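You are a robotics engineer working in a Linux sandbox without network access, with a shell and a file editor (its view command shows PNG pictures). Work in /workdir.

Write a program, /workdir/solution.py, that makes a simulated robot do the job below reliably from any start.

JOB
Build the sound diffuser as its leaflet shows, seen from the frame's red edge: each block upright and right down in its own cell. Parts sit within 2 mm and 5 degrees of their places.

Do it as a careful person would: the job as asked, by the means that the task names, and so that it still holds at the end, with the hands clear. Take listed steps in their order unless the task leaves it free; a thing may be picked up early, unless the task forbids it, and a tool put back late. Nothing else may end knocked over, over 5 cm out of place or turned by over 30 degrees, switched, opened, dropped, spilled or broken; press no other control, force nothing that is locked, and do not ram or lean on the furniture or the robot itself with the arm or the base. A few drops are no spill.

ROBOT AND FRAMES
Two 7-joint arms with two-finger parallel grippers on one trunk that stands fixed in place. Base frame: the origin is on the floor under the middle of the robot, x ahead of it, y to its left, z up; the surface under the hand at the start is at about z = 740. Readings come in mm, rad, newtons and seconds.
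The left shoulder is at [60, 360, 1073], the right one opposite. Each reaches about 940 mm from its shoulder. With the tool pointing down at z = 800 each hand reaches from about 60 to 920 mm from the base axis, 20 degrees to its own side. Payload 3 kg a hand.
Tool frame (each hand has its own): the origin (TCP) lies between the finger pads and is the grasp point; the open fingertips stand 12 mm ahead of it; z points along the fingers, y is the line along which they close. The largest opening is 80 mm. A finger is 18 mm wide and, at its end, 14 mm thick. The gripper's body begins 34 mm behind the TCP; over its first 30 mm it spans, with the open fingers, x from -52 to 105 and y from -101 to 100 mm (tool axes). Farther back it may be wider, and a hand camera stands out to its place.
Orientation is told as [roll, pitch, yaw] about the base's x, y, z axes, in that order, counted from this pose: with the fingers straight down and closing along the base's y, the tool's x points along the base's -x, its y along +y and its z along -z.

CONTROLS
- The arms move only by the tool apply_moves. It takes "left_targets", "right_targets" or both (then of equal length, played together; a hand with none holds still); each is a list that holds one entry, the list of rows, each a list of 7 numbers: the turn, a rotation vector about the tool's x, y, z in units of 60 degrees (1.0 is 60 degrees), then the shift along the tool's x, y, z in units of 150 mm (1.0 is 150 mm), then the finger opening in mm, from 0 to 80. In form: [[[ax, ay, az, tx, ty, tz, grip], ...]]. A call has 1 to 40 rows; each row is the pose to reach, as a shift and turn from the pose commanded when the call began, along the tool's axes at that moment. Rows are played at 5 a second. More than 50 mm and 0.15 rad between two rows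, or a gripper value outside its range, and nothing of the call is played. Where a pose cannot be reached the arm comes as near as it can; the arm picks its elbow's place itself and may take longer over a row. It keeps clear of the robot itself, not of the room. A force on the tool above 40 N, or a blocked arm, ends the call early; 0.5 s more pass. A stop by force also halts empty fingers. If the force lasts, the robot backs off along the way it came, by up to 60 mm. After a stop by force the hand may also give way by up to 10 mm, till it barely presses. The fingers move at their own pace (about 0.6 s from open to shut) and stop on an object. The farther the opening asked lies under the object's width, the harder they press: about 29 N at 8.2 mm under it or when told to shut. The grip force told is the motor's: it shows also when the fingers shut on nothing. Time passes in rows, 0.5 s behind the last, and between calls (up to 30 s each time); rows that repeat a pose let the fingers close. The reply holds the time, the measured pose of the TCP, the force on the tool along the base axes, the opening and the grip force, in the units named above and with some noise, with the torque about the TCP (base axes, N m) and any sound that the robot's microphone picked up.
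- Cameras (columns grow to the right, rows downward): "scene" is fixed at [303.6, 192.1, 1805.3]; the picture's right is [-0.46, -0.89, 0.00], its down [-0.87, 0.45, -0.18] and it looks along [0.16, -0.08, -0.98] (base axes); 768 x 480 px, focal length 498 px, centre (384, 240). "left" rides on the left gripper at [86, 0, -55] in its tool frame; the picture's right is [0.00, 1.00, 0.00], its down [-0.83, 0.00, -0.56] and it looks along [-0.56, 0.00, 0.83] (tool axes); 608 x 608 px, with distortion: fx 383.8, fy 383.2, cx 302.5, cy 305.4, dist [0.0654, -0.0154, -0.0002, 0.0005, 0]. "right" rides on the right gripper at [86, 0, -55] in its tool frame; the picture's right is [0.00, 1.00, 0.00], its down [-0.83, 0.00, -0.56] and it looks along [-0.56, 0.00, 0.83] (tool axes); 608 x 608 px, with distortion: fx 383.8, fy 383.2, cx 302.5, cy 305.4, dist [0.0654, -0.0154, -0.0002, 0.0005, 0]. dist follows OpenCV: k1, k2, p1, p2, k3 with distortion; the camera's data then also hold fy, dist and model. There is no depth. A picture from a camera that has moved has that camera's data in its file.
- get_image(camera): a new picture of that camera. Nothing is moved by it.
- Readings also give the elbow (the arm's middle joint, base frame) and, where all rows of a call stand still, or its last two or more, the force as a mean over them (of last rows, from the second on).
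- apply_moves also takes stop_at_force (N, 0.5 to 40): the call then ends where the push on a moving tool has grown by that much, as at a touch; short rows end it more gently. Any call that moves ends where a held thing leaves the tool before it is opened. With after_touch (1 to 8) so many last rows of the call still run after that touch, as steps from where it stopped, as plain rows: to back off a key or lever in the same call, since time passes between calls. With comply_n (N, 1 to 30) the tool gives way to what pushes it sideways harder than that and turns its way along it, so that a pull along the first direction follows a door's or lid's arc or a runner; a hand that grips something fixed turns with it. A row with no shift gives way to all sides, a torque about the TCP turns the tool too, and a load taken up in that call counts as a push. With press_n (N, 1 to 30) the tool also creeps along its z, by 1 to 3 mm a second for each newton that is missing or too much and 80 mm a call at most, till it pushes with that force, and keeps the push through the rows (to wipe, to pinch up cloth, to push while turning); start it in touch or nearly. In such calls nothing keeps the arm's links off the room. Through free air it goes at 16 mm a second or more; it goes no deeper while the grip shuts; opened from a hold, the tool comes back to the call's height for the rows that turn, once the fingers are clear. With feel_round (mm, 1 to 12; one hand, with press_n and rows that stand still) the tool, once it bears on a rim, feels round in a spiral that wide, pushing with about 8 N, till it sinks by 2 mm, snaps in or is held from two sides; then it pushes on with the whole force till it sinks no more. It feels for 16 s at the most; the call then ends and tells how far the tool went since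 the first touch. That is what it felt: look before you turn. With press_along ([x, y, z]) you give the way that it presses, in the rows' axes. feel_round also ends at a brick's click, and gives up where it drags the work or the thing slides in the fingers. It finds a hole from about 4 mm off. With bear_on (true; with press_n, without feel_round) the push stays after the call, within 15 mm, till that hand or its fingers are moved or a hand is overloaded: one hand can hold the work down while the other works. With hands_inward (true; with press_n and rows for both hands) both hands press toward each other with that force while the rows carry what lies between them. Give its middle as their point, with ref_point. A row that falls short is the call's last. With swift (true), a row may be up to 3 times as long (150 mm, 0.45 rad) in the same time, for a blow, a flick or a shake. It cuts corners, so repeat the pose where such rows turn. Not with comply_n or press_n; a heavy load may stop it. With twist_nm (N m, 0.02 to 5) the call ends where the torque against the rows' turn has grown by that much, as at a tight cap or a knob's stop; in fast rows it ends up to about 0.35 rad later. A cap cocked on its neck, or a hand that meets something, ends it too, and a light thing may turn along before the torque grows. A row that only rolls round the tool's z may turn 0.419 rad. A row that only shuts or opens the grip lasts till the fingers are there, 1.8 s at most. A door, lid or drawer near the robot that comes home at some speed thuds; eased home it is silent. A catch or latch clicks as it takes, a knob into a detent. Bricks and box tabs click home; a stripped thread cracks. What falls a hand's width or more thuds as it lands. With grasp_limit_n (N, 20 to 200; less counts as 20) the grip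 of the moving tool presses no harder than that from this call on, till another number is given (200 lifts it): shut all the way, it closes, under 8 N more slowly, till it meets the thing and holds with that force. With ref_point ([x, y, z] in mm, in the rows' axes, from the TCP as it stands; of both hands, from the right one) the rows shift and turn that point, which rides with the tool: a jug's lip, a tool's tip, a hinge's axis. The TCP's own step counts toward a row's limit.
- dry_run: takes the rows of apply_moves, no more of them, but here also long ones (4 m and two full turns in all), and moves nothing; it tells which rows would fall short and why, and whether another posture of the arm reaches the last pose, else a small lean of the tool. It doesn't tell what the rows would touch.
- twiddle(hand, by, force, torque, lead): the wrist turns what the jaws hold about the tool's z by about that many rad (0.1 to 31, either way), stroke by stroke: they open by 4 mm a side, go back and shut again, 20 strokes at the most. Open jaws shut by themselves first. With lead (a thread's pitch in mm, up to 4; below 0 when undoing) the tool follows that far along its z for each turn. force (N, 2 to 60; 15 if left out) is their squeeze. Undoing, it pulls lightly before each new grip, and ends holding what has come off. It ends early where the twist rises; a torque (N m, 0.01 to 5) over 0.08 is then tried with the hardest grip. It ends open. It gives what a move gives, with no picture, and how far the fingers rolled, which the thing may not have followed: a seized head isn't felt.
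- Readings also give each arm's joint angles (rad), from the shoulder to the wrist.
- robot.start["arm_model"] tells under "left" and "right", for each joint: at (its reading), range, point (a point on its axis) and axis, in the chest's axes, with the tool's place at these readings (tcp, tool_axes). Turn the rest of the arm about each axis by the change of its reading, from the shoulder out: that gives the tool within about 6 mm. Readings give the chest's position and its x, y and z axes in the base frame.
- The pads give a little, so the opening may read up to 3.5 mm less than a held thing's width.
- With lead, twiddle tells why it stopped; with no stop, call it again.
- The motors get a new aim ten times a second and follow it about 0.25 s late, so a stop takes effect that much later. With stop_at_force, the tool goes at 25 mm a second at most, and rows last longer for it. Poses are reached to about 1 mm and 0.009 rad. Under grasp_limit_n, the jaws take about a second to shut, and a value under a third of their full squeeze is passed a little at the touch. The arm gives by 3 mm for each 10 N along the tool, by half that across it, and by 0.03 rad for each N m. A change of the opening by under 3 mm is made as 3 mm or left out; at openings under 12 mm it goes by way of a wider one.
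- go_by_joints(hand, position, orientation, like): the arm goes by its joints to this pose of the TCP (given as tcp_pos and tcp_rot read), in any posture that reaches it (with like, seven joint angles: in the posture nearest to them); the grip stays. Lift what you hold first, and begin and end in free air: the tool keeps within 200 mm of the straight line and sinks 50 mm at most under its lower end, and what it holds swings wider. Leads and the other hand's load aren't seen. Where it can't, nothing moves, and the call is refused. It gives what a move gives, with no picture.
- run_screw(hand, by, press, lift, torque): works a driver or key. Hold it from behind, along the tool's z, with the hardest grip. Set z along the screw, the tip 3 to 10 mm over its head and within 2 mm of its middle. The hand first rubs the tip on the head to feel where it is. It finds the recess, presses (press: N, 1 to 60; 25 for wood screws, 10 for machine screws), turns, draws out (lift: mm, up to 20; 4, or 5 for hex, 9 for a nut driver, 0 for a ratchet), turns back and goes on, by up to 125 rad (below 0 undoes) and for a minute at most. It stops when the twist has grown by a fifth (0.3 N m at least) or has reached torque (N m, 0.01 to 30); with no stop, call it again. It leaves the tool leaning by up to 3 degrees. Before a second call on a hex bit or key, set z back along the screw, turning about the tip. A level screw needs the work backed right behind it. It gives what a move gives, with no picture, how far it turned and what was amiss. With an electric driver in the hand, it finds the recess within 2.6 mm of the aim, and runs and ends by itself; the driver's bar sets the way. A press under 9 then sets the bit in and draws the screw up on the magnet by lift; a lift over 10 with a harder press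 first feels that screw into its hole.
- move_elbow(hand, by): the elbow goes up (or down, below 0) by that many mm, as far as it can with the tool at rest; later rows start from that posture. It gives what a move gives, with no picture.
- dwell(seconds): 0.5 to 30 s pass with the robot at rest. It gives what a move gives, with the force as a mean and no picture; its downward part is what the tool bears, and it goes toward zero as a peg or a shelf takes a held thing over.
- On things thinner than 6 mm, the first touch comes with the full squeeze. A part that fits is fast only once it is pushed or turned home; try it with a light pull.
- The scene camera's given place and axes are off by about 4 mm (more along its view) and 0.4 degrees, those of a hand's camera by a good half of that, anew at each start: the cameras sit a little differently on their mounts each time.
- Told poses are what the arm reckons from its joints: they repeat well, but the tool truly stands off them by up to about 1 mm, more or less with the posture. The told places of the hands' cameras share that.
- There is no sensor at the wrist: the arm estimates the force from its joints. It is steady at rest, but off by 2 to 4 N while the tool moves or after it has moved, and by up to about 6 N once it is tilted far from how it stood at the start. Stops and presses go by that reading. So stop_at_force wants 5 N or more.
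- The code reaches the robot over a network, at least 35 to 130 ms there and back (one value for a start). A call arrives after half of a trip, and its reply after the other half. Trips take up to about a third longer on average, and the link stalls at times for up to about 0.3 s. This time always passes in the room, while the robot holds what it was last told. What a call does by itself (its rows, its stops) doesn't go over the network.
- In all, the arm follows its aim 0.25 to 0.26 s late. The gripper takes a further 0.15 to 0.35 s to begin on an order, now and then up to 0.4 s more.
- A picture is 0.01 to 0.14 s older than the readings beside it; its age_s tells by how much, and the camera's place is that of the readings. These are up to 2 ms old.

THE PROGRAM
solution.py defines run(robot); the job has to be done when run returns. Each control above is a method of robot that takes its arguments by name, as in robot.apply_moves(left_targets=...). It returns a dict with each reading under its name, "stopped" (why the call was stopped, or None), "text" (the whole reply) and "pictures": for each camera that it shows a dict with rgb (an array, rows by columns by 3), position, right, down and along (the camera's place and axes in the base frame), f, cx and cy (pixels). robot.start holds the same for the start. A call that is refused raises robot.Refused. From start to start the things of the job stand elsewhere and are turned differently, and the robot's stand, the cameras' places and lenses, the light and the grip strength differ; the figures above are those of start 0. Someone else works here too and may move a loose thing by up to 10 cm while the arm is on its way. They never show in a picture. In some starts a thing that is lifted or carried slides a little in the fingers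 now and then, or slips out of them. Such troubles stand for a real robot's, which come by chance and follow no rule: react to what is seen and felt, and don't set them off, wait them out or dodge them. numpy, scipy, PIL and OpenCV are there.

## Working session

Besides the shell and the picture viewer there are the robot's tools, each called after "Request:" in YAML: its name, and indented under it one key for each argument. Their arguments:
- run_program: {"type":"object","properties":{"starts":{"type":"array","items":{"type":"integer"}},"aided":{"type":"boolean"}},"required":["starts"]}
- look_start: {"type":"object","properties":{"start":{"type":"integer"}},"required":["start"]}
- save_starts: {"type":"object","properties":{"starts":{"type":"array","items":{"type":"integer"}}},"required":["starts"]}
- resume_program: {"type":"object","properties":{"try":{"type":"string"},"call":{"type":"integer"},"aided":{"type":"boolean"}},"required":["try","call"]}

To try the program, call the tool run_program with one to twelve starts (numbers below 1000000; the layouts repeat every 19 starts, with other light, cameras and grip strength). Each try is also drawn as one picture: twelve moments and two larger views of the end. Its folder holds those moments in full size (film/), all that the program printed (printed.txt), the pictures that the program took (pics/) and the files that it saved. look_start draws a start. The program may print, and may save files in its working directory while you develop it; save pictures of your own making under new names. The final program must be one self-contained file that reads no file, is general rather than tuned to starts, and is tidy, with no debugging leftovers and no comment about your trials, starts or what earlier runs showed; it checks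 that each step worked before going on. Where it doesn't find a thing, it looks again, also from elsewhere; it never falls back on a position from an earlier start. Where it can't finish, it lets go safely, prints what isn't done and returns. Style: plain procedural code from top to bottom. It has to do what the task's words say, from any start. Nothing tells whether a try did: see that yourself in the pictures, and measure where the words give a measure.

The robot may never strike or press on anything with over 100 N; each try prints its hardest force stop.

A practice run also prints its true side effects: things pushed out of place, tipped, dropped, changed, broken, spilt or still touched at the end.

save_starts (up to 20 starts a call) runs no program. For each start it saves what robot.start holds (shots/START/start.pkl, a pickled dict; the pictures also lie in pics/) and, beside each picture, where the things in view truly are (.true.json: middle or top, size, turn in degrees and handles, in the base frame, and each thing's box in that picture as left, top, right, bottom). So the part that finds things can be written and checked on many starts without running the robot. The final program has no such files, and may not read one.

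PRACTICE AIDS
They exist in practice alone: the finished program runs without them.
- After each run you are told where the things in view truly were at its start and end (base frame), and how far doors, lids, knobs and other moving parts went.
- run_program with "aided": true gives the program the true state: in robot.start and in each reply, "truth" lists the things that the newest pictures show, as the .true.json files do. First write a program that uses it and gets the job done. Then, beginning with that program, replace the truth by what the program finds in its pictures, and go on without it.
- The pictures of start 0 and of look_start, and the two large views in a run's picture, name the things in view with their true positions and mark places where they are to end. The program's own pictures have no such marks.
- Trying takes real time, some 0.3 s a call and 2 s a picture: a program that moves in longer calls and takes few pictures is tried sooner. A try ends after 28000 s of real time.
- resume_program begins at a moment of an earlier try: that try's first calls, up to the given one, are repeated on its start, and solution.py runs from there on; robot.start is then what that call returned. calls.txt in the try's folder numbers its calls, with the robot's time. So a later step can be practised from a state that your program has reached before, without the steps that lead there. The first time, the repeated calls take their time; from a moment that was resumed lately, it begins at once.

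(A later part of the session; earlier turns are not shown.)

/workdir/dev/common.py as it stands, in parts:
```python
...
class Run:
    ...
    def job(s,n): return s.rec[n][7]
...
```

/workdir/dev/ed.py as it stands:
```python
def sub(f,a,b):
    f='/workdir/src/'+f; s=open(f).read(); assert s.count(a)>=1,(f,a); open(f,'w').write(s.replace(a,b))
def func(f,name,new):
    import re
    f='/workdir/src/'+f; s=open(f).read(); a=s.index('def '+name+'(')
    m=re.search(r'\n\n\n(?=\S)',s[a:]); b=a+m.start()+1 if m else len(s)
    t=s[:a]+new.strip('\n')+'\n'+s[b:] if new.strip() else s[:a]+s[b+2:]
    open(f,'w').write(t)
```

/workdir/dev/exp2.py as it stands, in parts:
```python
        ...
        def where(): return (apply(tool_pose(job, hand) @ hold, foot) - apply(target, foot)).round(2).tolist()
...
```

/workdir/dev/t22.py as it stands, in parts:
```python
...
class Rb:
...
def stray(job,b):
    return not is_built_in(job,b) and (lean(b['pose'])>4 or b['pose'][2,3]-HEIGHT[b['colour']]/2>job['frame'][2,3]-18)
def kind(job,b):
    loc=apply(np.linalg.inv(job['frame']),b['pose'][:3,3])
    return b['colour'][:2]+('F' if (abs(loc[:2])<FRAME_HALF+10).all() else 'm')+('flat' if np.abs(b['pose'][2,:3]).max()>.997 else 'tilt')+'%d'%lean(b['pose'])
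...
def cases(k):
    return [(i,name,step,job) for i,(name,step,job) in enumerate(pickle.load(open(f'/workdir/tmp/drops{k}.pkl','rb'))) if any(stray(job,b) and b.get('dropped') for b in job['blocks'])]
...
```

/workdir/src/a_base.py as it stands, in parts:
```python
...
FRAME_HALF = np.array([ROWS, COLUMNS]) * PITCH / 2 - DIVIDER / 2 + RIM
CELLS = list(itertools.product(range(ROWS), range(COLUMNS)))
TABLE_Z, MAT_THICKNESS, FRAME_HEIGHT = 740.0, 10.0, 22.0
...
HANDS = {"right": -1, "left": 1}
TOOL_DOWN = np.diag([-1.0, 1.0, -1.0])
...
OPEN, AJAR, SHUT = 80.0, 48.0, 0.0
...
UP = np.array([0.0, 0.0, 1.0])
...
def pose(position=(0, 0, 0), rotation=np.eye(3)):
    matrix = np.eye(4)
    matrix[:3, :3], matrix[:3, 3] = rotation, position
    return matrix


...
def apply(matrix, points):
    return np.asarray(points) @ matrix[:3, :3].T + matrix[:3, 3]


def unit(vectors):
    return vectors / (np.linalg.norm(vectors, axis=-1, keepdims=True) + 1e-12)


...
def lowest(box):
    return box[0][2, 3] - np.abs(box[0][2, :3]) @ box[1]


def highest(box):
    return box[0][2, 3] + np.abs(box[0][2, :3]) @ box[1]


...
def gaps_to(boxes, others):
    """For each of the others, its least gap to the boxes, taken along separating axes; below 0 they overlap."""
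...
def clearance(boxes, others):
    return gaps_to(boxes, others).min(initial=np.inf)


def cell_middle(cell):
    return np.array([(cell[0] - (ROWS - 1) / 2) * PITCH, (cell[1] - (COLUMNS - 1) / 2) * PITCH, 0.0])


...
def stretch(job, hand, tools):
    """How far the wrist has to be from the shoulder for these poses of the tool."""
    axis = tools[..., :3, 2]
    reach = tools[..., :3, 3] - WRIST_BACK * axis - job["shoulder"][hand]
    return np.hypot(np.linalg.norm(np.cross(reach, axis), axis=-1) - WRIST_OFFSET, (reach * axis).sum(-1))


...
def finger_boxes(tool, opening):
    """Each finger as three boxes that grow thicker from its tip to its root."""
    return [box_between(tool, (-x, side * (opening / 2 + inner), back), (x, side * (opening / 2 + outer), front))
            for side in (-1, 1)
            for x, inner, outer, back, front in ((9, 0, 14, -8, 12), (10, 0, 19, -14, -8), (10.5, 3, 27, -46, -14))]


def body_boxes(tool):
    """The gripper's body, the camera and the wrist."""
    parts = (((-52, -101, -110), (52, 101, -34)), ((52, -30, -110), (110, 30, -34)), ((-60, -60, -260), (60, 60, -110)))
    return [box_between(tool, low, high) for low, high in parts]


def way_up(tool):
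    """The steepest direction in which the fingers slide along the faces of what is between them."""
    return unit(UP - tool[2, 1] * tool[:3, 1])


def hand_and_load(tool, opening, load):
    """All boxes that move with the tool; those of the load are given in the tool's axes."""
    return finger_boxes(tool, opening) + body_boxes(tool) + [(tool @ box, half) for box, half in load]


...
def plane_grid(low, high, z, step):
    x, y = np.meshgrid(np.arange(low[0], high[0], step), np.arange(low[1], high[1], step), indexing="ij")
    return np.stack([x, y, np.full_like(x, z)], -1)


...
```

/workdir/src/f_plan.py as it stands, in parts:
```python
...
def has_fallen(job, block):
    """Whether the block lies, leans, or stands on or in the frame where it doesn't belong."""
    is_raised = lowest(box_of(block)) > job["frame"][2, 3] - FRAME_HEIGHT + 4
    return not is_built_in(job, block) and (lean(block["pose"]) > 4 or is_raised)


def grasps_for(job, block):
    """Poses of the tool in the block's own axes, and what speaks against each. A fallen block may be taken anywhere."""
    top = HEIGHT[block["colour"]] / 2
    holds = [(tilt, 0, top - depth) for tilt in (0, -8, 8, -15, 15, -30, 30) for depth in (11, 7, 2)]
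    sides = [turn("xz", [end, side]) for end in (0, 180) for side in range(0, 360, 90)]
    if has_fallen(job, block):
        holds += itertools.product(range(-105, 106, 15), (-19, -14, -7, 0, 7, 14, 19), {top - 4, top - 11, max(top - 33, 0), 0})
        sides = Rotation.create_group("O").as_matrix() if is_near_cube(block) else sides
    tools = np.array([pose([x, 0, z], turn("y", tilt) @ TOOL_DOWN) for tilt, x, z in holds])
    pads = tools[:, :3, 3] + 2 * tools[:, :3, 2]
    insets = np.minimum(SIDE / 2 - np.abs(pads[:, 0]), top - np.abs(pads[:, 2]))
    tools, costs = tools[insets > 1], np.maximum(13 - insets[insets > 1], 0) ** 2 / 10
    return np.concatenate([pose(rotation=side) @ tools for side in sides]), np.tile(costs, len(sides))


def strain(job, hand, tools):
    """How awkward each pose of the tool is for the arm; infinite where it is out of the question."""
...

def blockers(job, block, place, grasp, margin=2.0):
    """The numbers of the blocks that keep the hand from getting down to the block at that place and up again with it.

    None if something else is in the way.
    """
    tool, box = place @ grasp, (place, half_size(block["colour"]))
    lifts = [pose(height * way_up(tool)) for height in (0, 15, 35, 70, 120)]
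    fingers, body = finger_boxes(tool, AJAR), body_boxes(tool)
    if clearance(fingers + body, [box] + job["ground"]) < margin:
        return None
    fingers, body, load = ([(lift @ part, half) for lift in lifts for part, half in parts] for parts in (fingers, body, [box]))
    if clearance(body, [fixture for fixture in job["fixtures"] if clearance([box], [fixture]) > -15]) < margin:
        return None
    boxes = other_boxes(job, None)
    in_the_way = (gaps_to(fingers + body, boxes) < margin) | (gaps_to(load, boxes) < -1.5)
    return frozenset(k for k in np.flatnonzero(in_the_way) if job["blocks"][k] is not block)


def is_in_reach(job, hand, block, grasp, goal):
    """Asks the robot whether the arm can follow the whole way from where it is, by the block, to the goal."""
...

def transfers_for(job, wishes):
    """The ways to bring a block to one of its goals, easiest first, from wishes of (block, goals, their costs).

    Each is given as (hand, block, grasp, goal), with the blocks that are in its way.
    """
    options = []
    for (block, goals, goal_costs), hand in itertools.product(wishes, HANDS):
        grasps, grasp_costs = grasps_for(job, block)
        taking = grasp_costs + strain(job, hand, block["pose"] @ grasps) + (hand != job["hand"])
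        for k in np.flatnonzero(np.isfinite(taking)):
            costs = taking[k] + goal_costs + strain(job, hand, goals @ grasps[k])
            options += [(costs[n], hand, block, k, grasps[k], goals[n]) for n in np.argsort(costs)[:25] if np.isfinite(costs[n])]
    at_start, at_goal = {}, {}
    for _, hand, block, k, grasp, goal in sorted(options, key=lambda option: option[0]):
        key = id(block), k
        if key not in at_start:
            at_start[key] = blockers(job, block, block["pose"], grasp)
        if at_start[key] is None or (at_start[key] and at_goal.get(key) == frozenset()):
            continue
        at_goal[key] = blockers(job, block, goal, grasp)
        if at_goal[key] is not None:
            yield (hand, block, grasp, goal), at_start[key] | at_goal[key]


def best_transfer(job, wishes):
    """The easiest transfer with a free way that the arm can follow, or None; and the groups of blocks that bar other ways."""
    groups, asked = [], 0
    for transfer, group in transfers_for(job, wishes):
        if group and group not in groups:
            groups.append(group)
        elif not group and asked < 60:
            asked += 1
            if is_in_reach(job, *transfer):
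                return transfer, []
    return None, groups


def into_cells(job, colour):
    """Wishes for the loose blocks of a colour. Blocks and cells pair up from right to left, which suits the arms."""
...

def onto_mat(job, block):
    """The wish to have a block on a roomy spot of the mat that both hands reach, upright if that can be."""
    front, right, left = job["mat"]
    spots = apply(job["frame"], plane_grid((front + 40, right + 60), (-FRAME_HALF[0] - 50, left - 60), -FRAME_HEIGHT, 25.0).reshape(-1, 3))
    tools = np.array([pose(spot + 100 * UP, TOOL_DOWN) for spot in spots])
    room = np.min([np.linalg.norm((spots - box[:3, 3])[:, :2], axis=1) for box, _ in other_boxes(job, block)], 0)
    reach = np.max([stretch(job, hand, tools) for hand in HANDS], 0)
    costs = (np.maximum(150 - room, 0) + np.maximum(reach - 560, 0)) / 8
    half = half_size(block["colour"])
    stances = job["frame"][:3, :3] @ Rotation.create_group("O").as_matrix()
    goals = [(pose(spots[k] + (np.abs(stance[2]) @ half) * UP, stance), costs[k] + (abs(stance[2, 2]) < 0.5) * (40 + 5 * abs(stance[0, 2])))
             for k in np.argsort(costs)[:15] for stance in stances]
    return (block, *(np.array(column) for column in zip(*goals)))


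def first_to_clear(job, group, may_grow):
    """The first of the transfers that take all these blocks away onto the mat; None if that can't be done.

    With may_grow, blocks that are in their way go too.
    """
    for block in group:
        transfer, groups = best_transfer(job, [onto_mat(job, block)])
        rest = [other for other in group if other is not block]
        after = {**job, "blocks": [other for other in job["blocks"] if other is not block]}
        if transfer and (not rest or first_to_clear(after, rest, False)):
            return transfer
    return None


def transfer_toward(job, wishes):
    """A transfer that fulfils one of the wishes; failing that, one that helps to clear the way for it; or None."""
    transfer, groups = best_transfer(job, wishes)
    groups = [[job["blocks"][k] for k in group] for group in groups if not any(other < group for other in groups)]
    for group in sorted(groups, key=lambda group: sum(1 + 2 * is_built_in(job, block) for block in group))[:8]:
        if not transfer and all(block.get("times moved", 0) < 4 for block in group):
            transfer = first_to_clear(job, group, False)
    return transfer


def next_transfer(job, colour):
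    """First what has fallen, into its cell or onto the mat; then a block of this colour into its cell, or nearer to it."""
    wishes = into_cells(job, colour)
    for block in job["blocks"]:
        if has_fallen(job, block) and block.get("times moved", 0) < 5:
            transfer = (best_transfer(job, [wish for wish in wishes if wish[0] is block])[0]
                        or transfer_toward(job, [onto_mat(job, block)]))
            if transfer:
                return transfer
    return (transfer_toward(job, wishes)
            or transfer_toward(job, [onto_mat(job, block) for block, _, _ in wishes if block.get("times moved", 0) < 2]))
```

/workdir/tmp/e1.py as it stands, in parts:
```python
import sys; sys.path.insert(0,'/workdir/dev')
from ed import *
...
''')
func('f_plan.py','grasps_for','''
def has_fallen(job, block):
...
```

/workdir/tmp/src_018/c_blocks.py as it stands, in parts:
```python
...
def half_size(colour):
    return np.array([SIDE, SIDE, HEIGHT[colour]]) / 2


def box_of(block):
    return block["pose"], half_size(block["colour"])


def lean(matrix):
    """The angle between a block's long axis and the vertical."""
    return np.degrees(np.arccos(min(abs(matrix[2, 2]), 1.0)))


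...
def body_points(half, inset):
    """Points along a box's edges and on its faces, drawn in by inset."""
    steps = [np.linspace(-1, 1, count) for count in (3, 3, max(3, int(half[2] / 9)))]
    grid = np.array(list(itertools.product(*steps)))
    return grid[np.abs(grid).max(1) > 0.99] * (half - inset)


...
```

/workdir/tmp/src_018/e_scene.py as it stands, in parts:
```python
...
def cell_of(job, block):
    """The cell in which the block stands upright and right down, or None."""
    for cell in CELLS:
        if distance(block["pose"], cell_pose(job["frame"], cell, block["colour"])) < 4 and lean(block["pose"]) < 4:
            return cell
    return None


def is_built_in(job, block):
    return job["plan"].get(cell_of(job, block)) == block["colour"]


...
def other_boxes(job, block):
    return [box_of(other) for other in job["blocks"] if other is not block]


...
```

```bash
cd /workdir; cat > tmp/e2.py <<'EOF'
import sys; sys.path.insert(0,'/workdir/dev')
from ed import *
sub('f_plan.py','''    tools, costs = tools[insets > 1], np.maximum(13 - insets[insets > 1], 0) ** 2 / 10
    return np.concatenate([pose(rotation=side) @ tools for side in sides]), np.tile(costs, len(sides))''',
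'''    costs = np.maximum(13 - insets, 0) ** 2 / 10 + 6 * np.maximum(4 - insets, 0)
    return np.concatenate([pose(rotation=side) @ tools[insets > 1] for side in sides]), np.tile(costs[insets > 1], len(sides))''')
func('f_plan.py','blockers','''
def blockers(job, block, place, grasp, margin=2.0):
    """The ids of the blocks that keep the hand from getting down to the block at that place and up again with it.

    None if something else is in the way.
    """
    tool, box = place @ grasp, (place, half_size(block["colour"]))
    fingers, body = finger_boxes(tool, AJAR), body_boxes(tool)
    if clearance(fingers + body, [box] + job["ground"]) < margin:
        return None
    lifts = [pose(height * way_up(tool)) for height in (0, 15, 35, 70, 120)]
    fingers, body, load = ([(lift @ part, half) for lift in lifts for part, half in parts] for parts in (fingers, body, [box]))
    if clearance(body, [fixture for fixture in job["fixtures"] if clearance([box], [fixture]) > -15]) < margin:
        return None
    boxes = other_boxes(job, None)
    in_the_way = (gaps_to(fingers + body, boxes) < margin) | (gaps_to(load, boxes) < -1.5)
    return frozenset(id(other) for other in itertools.compress(job["blocks"], in_the_way) if other is not block)
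''')
func('f_plan.py','transfers_for','''
def transfers_for(job, wishes):
    """The ways to bring a block to one of its goals, easiest first, from wishes of (block, goals, their costs).

    Each is given as (hand, block, grasp, goal), with the blocks that bar it; a barred way only if no fewer bar an easier one.
    """
    corners = np.concatenate([apply(box, body_points(half, 0)) for box, half in hand_and_load(np.eye(4), AJAR, [])])
    options = []
    for (block, goals, goal_costs), hand in itertools.product(wishes, HANDS):
        grasps, grasp_costs = grasps_for(job, block)
        taking = grasp_costs + strain(job, hand, block["pose"] @ grasps) + (hand != job["hand"])
        for k in np.flatnonzero(np.isfinite(taking)):
            tools = goals @ grasps[k]
            is_above_mat = (tools[:, 2, :3] @ corners.T).min(1) + tools[:, 2, 3] > job["frame"][2, 3] - FRAME_HEIGHT + 2
            costs = np.where(is_above_mat, taking[k] + goal_costs + strain(job, hand, tools), np.inf)
            options += [(costs[n], hand, block, k, grasps[k], goals[n]) for n in np.flatnonzero(np.isfinite(costs))]
    at_start, groups = {}, []
    for _, hand, block, k, grasp, goal in sorted(options, key=lambda option: option[0]):
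        if (id(block), k) not in at_start:
            at_start[id(block), k] = blockers(job, block, block["pose"], grasp)
        first = at_start[id(block), k]
        if first is None or any(group <= first for group in groups):
            continue
        second = blockers(job, block, goal, grasp)
        if second is not None and not any(group <= first | second for group in groups):
            groups += [first | second] if first | second else []
            yield (hand, block, grasp, goal), first | second
''')
func('f_plan.py','best_transfer','''
def best_transfer(job, wishes):
    """The easiest transfer that nothing bars and that the arm can follow, or None."""
    free = (transfer for transfer, group in transfers_for(job, wishes) if not group)
    return next((transfer for transfer in itertools.islice(free, 60) if is_in_reach(job, *transfer)), None)
''')
func('f_plan.py','first_to_clear','''
def clearing_order(job, wishes, stay, depth=3):
    """The blocks to set aside, in their order, till one of the wishes can be fulfilled; None if there is no such way.

    stay holds the ids of blocks that aren't to be moved.
    """
    groups = []
    for _, group in transfers_for(job, wishes):
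        if not group:
            return []
        if depth and not group & stay:
            groups.append([block for block in job["blocks"] if id(block) in group])
    for group in sorted(groups, key=lambda group: sum(1 + is_built_in(job, block) for block in group))[:depth + 1]:
        order = []
        for block in sorted(group, key=lambda block: -highest(box_of(block))):
            after = {**job, "blocks": [other for other in job["blocks"] if id(other) not in map(id, order)]}
            if id(block) not in map(id, order):
                before = clearing_order(after, [onto_mat(after, block)], stay | {id(wish[0]) for wish in wishes}, depth - 1)
                if before is None:
                    break
                order += before + [block]
        else:
            return order
    return None
''')
func('f_plan.py','transfer_toward','''
def transfer_toward(job, wishes, stay):
    """A transfer that fulfils one of the wishes, or the first one that it takes to clear the way for that; or None."""
    order = clearing_order(job, wishes, stay)
    return None if order is None else best_transfer(job, [onto_mat(job, order[0])] if order else wishes)
''')
func('f_plan.py','next_transfer','''
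def next_transfer(job, colour):
    """The next move toward setting in a block of this colour, or None.

    What has fallen comes first, and only for that a block may come out of its cell again.
    """
    wishes = into_cells(job, colour)
    worn = {id(block) for block in job["blocks"] if block.get("times moved", 0) > 5}
    for block in job["blocks"]:
        if has_fallen(job, block) and id(block) not in worn:
            transfer = transfer_toward(job, [onto_mat(job, block)] + [wish for wish in wishes if wish[0] is block], worn)
            if transfer:
                return transfer
    stay = worn | {id(block) for block in job["blocks"] if is_built_in(job, block)}
    return (best_transfer(job, wishes) or transfer_toward(job, wishes, stay)
            or transfer_toward(job, [onto_mat(job, block) for block, _, _ in wishes if block.get("times moved", 0) < 2], stay))
''')
sub('f_plan.py','''costs[k] + (abs(stance[2, 2]) < 0.5)''','''10 + costs[k] + (abs(stance[2, 2]) < 0.5)''')
sub('f_plan.py','np.argsort(costs)[:15] for stance','np.argsort(costs)[:12] for stance')
EOF
python3 tmp/e2.py; cd dev; timeout 550 python3 t22.py 1 206 208 210 212 220 237 242 245 247 252 2>&1 | cut -c1-170
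```

```text
r:bl/blmflat0 g[ 0.  0. 39.] t8>8 y3>0 (2, 5)
206 start14 12 -1 [('blmtilt88', [114.0, -79.0, -5.0])] 0s
r:bl/blFtilt81 g[ 0. 19. 13.] t23>30 y-4>90 (array([375.,  36., 770.]), np.float64(90.0))
r:bl/blmflat90 g[ 0.  7. 13.] t45>45 y90>0 (array([375.,  36., 797.]), np.float64(0.0))
208 start14 13 2 [('blFtilt81', [76.0, 107.0, 24.0])] 2s
r:bl/blFflat0(2, 1) g[ 0.  0. 35.] t0>0 y0>0 (array([375.,  36., 797.]), np.float64(0.0))
r:bl/blFflat0(1, 2) g[ 0.  0. 35.] t0>0 y0>0 (array([ 376., -164.,  797.]), np.float64(0.0))
r:bl/blFflat0(0, 3) g[ 0.  0. 35.] t0>0 y0>0 (array([425., 161., 797.]), np.float64(0.0))
r:bl/blmflat0 g[ 0.  0. 35.] t0>0 y0>0 (array([ 376., -164.,  797.]), np.float64(0.0))
r:bl/blmflat0 g[ 0.  0. 35.] t0>0 y0>0 (array([ 376., -164.,  797.]), np.float64(0.0))
r:bl/blmflat0 g[ 0.  0. 35.] t0>0 y0>0 (array([ 376., -164.,  797.]), np.float64(0.0))
r:bl/blmflat0 g[ 0.  0. 35.] t0>0 y0>0 (array([ 376., -164.,  797.]), np.float64(0.0))
r:bl/blmflat0 g[ 0.  0. 35.] t0>0 y0>0 (array([375.,  11., 797.]), np.float64(0.0))
r:bl/blmflat0 g[ 0.  0. 35.] t0>0 y0>0 (array([375.,  11., 797.]), np.float64(0.0))
r:bl/blmflat0 g[ 0.  0. 35.] t0>0 y0>0 (array([375.,  11., 797.]), np.float64(0.0))
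r:bl/blmflat0 g[ 0.  0. 35.] t0>0 y0>0 (array([375.,  11., 797.]), np.float64(0.0))
r:bl/blmflat0 g[ 0.  0. 35.] t0>0 y0>0 (array([375., 161., 797.]), np.float64(0.0))
r:bl/blmflat0 g[ 0.  0. 35.] t0>0 y0>0 (array([375., 161., 797.]), np.float64(0.0))
r:bl/blmflat0 g[ 0.  0. 35.] t0>0 y0>0 (array([375., 161., 797.]), np.float64(0.0))
r:bl/blmflat0 g[ 0.  0. 35.] t0>0 y0>0 (array([375., 161., 797.]), np.float64(0.0))
r:bl/orFflat0(0, 4) g[ 0.  0. 25.] t8>8 y0>0 (array([426., -64., 783.]), np.float64(0.0))
l:or/brmflat0 g[ 0.  0. 49.] t0>0 y3>0 (array([425.,  86., 811.]), np.float64(0.0))
r:or/blFflat89 g[ -0. -14.  13.] t0>0 y-12>90 (array([ 376., -314.,  770.]), np.float64(90.0))
r:or/blmflat90 g[  0.  -7. -13.] t45>45 y-90>0 (array([376., -89., 797.]), np.float64(0.0))
210 start14 13 19 [('blFflat89', [78.0, 15.0, 19.0])] 75s
r:br/brmflat0 g[ 0.  0. 49.] t0>0 y-4>0 (1, 1)
l:br/brmflat0 g[ 0.  0. 49.] t0>0 y3>0 (1, 4)
l:br/brmflat0 g[ 0.  0. 49.] t0>0 y-42>0 (0, 5)
212 start14 14 -1 [('brmtilt89', [103.0, 6.0, 4.0])] 2s
r:br/brFtilt48 g[ 0.  0. 49.] t19>30 y90>0 (1, 4)
220 start14 16 1 [('brFtilt48', [3.0, 79.0, 69.0])] 1s
r:wh/whFtilt45 g[  0. -14.  14.] t33>30 y74>-0 (2, 4)
237 _start7 2 1 [('whFtilt45', [4.0, 64.0, 19.0])] 2s
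r:wh/whFtilt60 g[  0. -14.  14.] t47>15 y82>-0 (array([376., -87., 768.]), np.float64(0.0))
242 _start7 3 1 [('whFtilt60', [4.0, -101.0, 18.0])] 1s
r:or/orFflat90 g[  0.  19. -28.] t45>45 y95>-0 (0, 4)
245 _start7 4 1 [('orFflat90', [21.0, -38.0, 19.0])] 1s
r:or/orFtilt64 g[-14.   0.  21.] t35>30 y-9>-0 (2, 2)
247 _start7 4 1 [('orFtilt64', [-11.0, 63.0, 29.0])] 0s
r:or/blmflat0 g[ 0.  0. 35.] t0>0 y-4>-0 (array([376., -12., 796.]), np.float64(0.0))
r:or/ormflat90 g[ 19.   0. -28.] t45>45 y46>-0 (0, 1)
252 _start7 6 2 [('ormflat90', [-120.0, -180.0, -3.0])] 1s
255 [(-1, 2), (1, 5), (2, 2), (19, 1)] 206 208 210 212 220 237 242 245 247 252
```

```bash
cd /workdir; cat > tmp/e3.py <<'EOF'
import sys; sys.path.insert(0,'/workdir/dev')
from ed import *
sub('f_plan.py','''        if second is not None and not any(group <= first | second for group in groups):''',
'''        if second is not None and not (second and is_on_mat(job, {**block, "pose": goal})) and not any(group <= first | second for group in groups):''')
func('f_plan.py','has_fallen','''
def is_on_mat(job, block):
    return lowest(box_of(block)) < job["frame"][2, 3] - FRAME_HEIGHT + 4


def has_fallen(job, block):
    """Whether the block lies, leans, or stands on or in the frame where it doesn't belong."""
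    return not is_built_in(job, block) and (lean(block["pose"]) > 4 or not is_on_mat(job, block))
''')
func('f_plan.py','onto_mat','''
def onto_mat(job, block):
    """The wish to have a block on a roomy spot of the mat that both hands reach, upright if that can be."""
    front, right, left = job["mat"]
    spots = plane_grid((front + 40, right + 50), (30, left - 50), -FRAME_HEIGHT, 35.0).reshape(-1, 3)
    spots = apply(job["frame"], spots[(np.abs(spots[:, :2]) > FRAME_HALF + 60).any(1)])
    tools = np.array([pose(spot + 100 * UP, TOOL_DOWN) for spot in spots])
    room = np.min([np.linalg.norm((spots - box[:3, 3])[:, :2], axis=1) for box, _ in other_boxes(job, block)], 0)
    reach = np.max([stretch(job, hand, tools) for hand in HANDS], 0)
    costs = 10 + (np.maximum(150 - room, 0) + np.maximum(reach - 560, 0)) / 8
    half = half_size(block["colour"])
    stances = job["frame"][:3, :3] @ Rotation.create_group("O").as_matrix()
    goals = [(pose(spots[k] + (np.abs(stance[2]) @ half) * UP, stance), costs[k] + (abs(stance[2, 2]) < 0.5) * (40 + 5 * abs(stance[0, 2])))
             for k in np.argsort(costs + 100 * (room < 65))[:12] for stance in stances]
    return (block, *(np.array(column) for column in zip(*goals)))
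''')
EOF
python3 tmp/e3.py; cd dev; timeout 200 python3 t22.py 1 210 2>&1 | cut -c1-170;  (timeout 2400 python3 t22.py 1 > ../tmp/p1.txt 2>&1 &) ; (timeout 2400 python3 t22.py 2 > ../tmp/p2.txt 2>&1 &); sleep 350; cut -c1-170 ../tmp/p1.txt ../tmp/p2.txt
```

```text
r:bl/blFflat0(2, 1) g[ 0.  0. 35.] t0>0 y0>0 (array([375.,  71., 797.]), np.float64(0.0))
r:bl/blFflat0(1, 2) g[ 0.  0. 35.] t0>0 y0>0 (array([ 376., -174.,  797.]), np.float64(0.0))
r:bl/blFflat0(0, 3) g[ 0.  0. 35.] t0>0 y0>0 (array([480., 141., 797.]), np.float64(0.0))
r:bl/blFflat89 g[ -0. -14.  13.] t0>0 y-12>90 (array([376., -34., 770.]), np.float64(90.0))
r:bl/blmflat90 g[-0. -7.  0.] t0>0 y90>90 (array([376., -34., 770.]), np.float64(90.0))
r:bl/blmflat90 g[-0. -7.  0.] t0>0 y90>90 (array([376., -34., 770.]), np.float64(90.0))
r:bl/blmflat90 g[-0. -7.  0.] t0>0 y90>90 (array([376., -34., 770.]), np.float64(90.0))
r:bl/blmflat90 g[-0. -7.  0.] t0>0 y90>90 (array([376., -34., 770.]), np.float64(90.0))
r:bl/blmflat90 g[-0. -7.  0.] t0>0 y90>90 (array([376., -34., 770.]), np.float64(90.0))
r:bl/blmflat0 g[ 0.  0. 35.] t0>0 y0>0 (2, 5)
r:bl/blmflat0 g[ 0.  0. 35.] t0>0 y0>0 (2, 1)
r:bl/blmflat0 g[ 0.  0. 35.] t0>0 y0>0 (0, 3)
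210 start14 13 -1 [('blFflat89', [78.0, 15.0, 19.0])] 10s
255 [(-1, 1)] 210
16 start12 4 -1 [('whFtilt39', [45.0, -110.0, 18.0])] 21s
41 start12 10 -1 [('orFtilt69', [-34.0, -105.0, 16.0])] 8s
42 start12 10 -1 [('orFtilt78', [-32.0, -105.0, 21.0])] 9s
49 start12 12 -1 [('blFtilt59', [-45.0, -3.0, 56.0])] 12s
50 start12 12 -1 [('blFtilt50', [5.0, -3.0, 43.0])] 6s
77 start12 19 -1 [('brmtilt86', [117.0, -137.0, -6.0])] 0s
78 start12 19 -1 [('brFtilt28', [38.0, 13.0, 77.0])] 4s
97 start13 4 -1 [('whFtilt41', [0.0, -105.0, 18.0])] 16s
103 start13 5 -2 [('ormtilt81', [137.0, 118.0, -8.0])] 13s
144 start13 16 -1 [('brmtilt84', [126.0, 42.0, 1.0])] 0s
145 start13 16 -1 [('brmtilt89', [137.0, 41.0, -8.0])] 1s
165 start14 2 -1 [('whmflat90', [9.0, 163.0, -3.0])] 14s
178 start14 5 -1 [('ormflat90', [-23.0, 160.0, -3.0])] 9s
182 start14 6 -1 [('ormtilt89', [28.0, 155.0, 5.0])] 1s
189 start14 8 -1 [('blmtilt22', [-32.0, -219.0, 28.0]), ('ormtilt28', [-45.0, -170.0, 17.0])] 17s
24 start15 6 -1 [('ormflat90', [-145.0, -157.0, -3.0])] 9s
44 start15 11 -1 [('blFtilt17', [44.0, -59.0, 46.0])] 17s
51 start15 12 -1 [('blFtilt15', [-4.0, -65.0, 45.0])] 20s
52 start15 13 -1 [('blmtilt46', [-20.0, -179.0, 23.0])] 4s
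56 start15 14 -1 [('blmtilt76', [1.0, 173.0, 9.0])] 13s
67 start15 16 -1 [('brFtilt27', [-35.0, 119.0, 57.0])] 7s
69 start15 17 -1 [('brmtilt89', [134.0, 28.0, -8.0])] 1s
71 start15 17 -1 [('brmtilt89', [124.0, -1.0, -8.0])] 1s
112 _start3 9 -1 [('ormflat90', [41.0, -161.0, -3.0])] 7s
115 _start3 9 -1 [('ormtilt82', [-1.0, -160.0, 13.0])] 15s
116 _start3 10 -1 [('blmtilt88', [116.0, -209.0, -7.0])] 4s
147 _start3 17 -1 [('brmtilt87', [0.0, -339.0, -7.0]), ('brmflat90', [136.0, -209.0, -13.0])] 2s
165 _start9 3 -1 [('whmtilt50', [-74.0, -156.0, 4.0])] 15s
190 _start9 9 -1 [('orFflat89', [38.0, 111.0, 19.0])] 4s
```

```bash
cd /workdir; pkill -f t22.py; cat > tmp/e4.py <<'EOF'
import sys; sys.path.insert(0,'/workdir/dev')
from ed import *
sub('f_plan.py','if has_fallen(job, block) and id(block) not in worn:','if has_fallen(job, block) and not block.get("times moved"):')
sub('f_plan.py','if block.get("times moved", 0) < 2], stay))','if block.get("times moved", 0) < 3], stay))')
EOF
python3 tmp/e4.py; cat > dev/t23.py <<'EOF'
# draw dropped states and tell the groups
from t22 import *
from PIL import Image,ImageDraw
COL={'white':(235,235,225),'orange':(240,140,50),'blue':(70,110,200),'brown':(130,80,50)}
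def render(job,focus,eye):
    im=Image.new('RGB',(400,330),(90,130,100)); d=ImageDraw.Draw(im); f=unit(focus-eye); r=unit(np.cross(f,UP+[1e-2,0,0])); u=np.cross(r,f)
    P=lambda p:[(200+620*((q-eye)@r)/((q-eye)@f),165-620*((q-eye)@u)/((q-eye)@f)) for q in p]
    for c in CELLS: d.polygon(P(apply(job['frame'],cell_middle(c)+np.array([[-20,-20,0],[20,-20,0],[20,20,0],[-20,20,0]]))),fill=(200,170,120),outline=0)
    F=[]
    for b in job['blocks']:
        B,h=box_of(b)
        for a in range(3):
            for s in(-1,1):
                e=np.roll(np.eye(3),-a,0); n=B[:3,a]*s
                c=apply(B,np.array([s*e[0]+i*e[1]+j*e[2] for i,j in((-1,-1),(1,-1),(1,1),(-1,1))])*h)
                if n@(eye-c[0])>0: F.append((-np.linalg.norm(c.mean(0)-eye),P(c),tuple(int(v*(.65+.35*abs(n[2]))) for v in COL[b['colour']]),stray(job,b)))
    for _,p,c,s in sorted(F): d.polygon(p,fill=c,outline=(255,0,0) if s else 0)
    return np.array(im)
ims=[]
for a in sys.argv[1:]:
    k,i=a.split(':'); _,name,step,job=[c for c in cases(k) if c[0]==int(i)][0]; job['robot']=Rb()
    for b in job['blocks']:
        if stray(job,b):
            G=[g for _,g in transfers_for(job,[onto_mat(job,b)])]; N={id(o):o['colour'][:2]+''.join(map(str,cell_of(job,o) or ['*' if stray(job,o) else ''])) for o in job['blocks']}
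            print(a,kind(job,b),'free' if frozenset() in G else [[N[x] for x in g] for g in sorted(G,key=len)[:5]]); f=b['pose'][:3,3]
    ims.append(render(job,f,f+[-130,20,520]))
while len(ims)%4: ims.append(ims[0]*0)
Image.fromarray(np.vstack([np.hstack(ims[i:i+4]) for i in range(0,len(ims),4)])).save('/workdir/tmp/a.png')
EOF
cd dev; python3 t23.py 1:16 1:41 1:49 1:78 1:97 1:165 1:178 1:189 2:24 2:44 2:52 2:56 2:67 2:112 2:165 2:190 | cut -c1-200
```

```text
1:16 whFtilt39 [['wh02'], ['br'], ['br', 'br'], ['br', 'bl'], ['br', 'bl', 'br']]
1:41 orFtilt69 [['or01'], ['br', 'or01'], ['bl', 'or01'], ['br', 'bl'], ['br', 'or01', 'or22']]
1:49 blFtilt59 [['or04', 'or10'], ['or04', 'bl21'], ['or04', 'or10', 'or01'], ['or04', 'or01', 'bl21']]
1:78 brFtilt28 [['bl12'], ['br11', 'bl12', 'or22']]
1:97 whFtilt41 [['br'], ['or'], ['bl', 'br'], ['or', 'bl'], ['br', 'bl', 'br']]
1:165 whmflat90 [['br'], ['bl', 'br'], ['bl', 'or', 'br'], ['bl', 'or', 'bl', 'br', 'br']]
1:178 ormflat90 [['bl', 'bl'], ['bl', 'bl', 'br']]
1:189 blmtilt22 [['bl'], ['br', 'bl']]
1:189 ormtilt28 free
2:24 ormflat90 [['bl'], ['or', 'bl'], ['bl', 'or'], ['bl', 'or', 'br']]
2:44 blFtilt17 [['or22']]
2:52 blmtilt46 [['br'], ['br', 'br'], ['br', 'bl21', 'br']]
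2:56 blmtilt76 [['br'], ['br', 'br'], ['br', 'or15'], ['br', 'or15', 'br']]
2:67 brFtilt27 [['or15']]
2:112 ormflat90 [['br', 'br', 'wh20'], ['br', 'br', 'wh20', 'bl']]
2:165 whmtilt50 [['br'], ['bl', 'br'], ['bl', 'bl', 'br'], ['bl', 'bl', 'br', 'or'], ['bl', 'bl', 'or', 'bl']]
2:190 orFflat89 [['br'], ['bl', 'br'], ['bl', 'or04', 'wh24'], ['bl', 'br', 'wh24'], ['bl', 'or04', 'br', 'wh24']]
```

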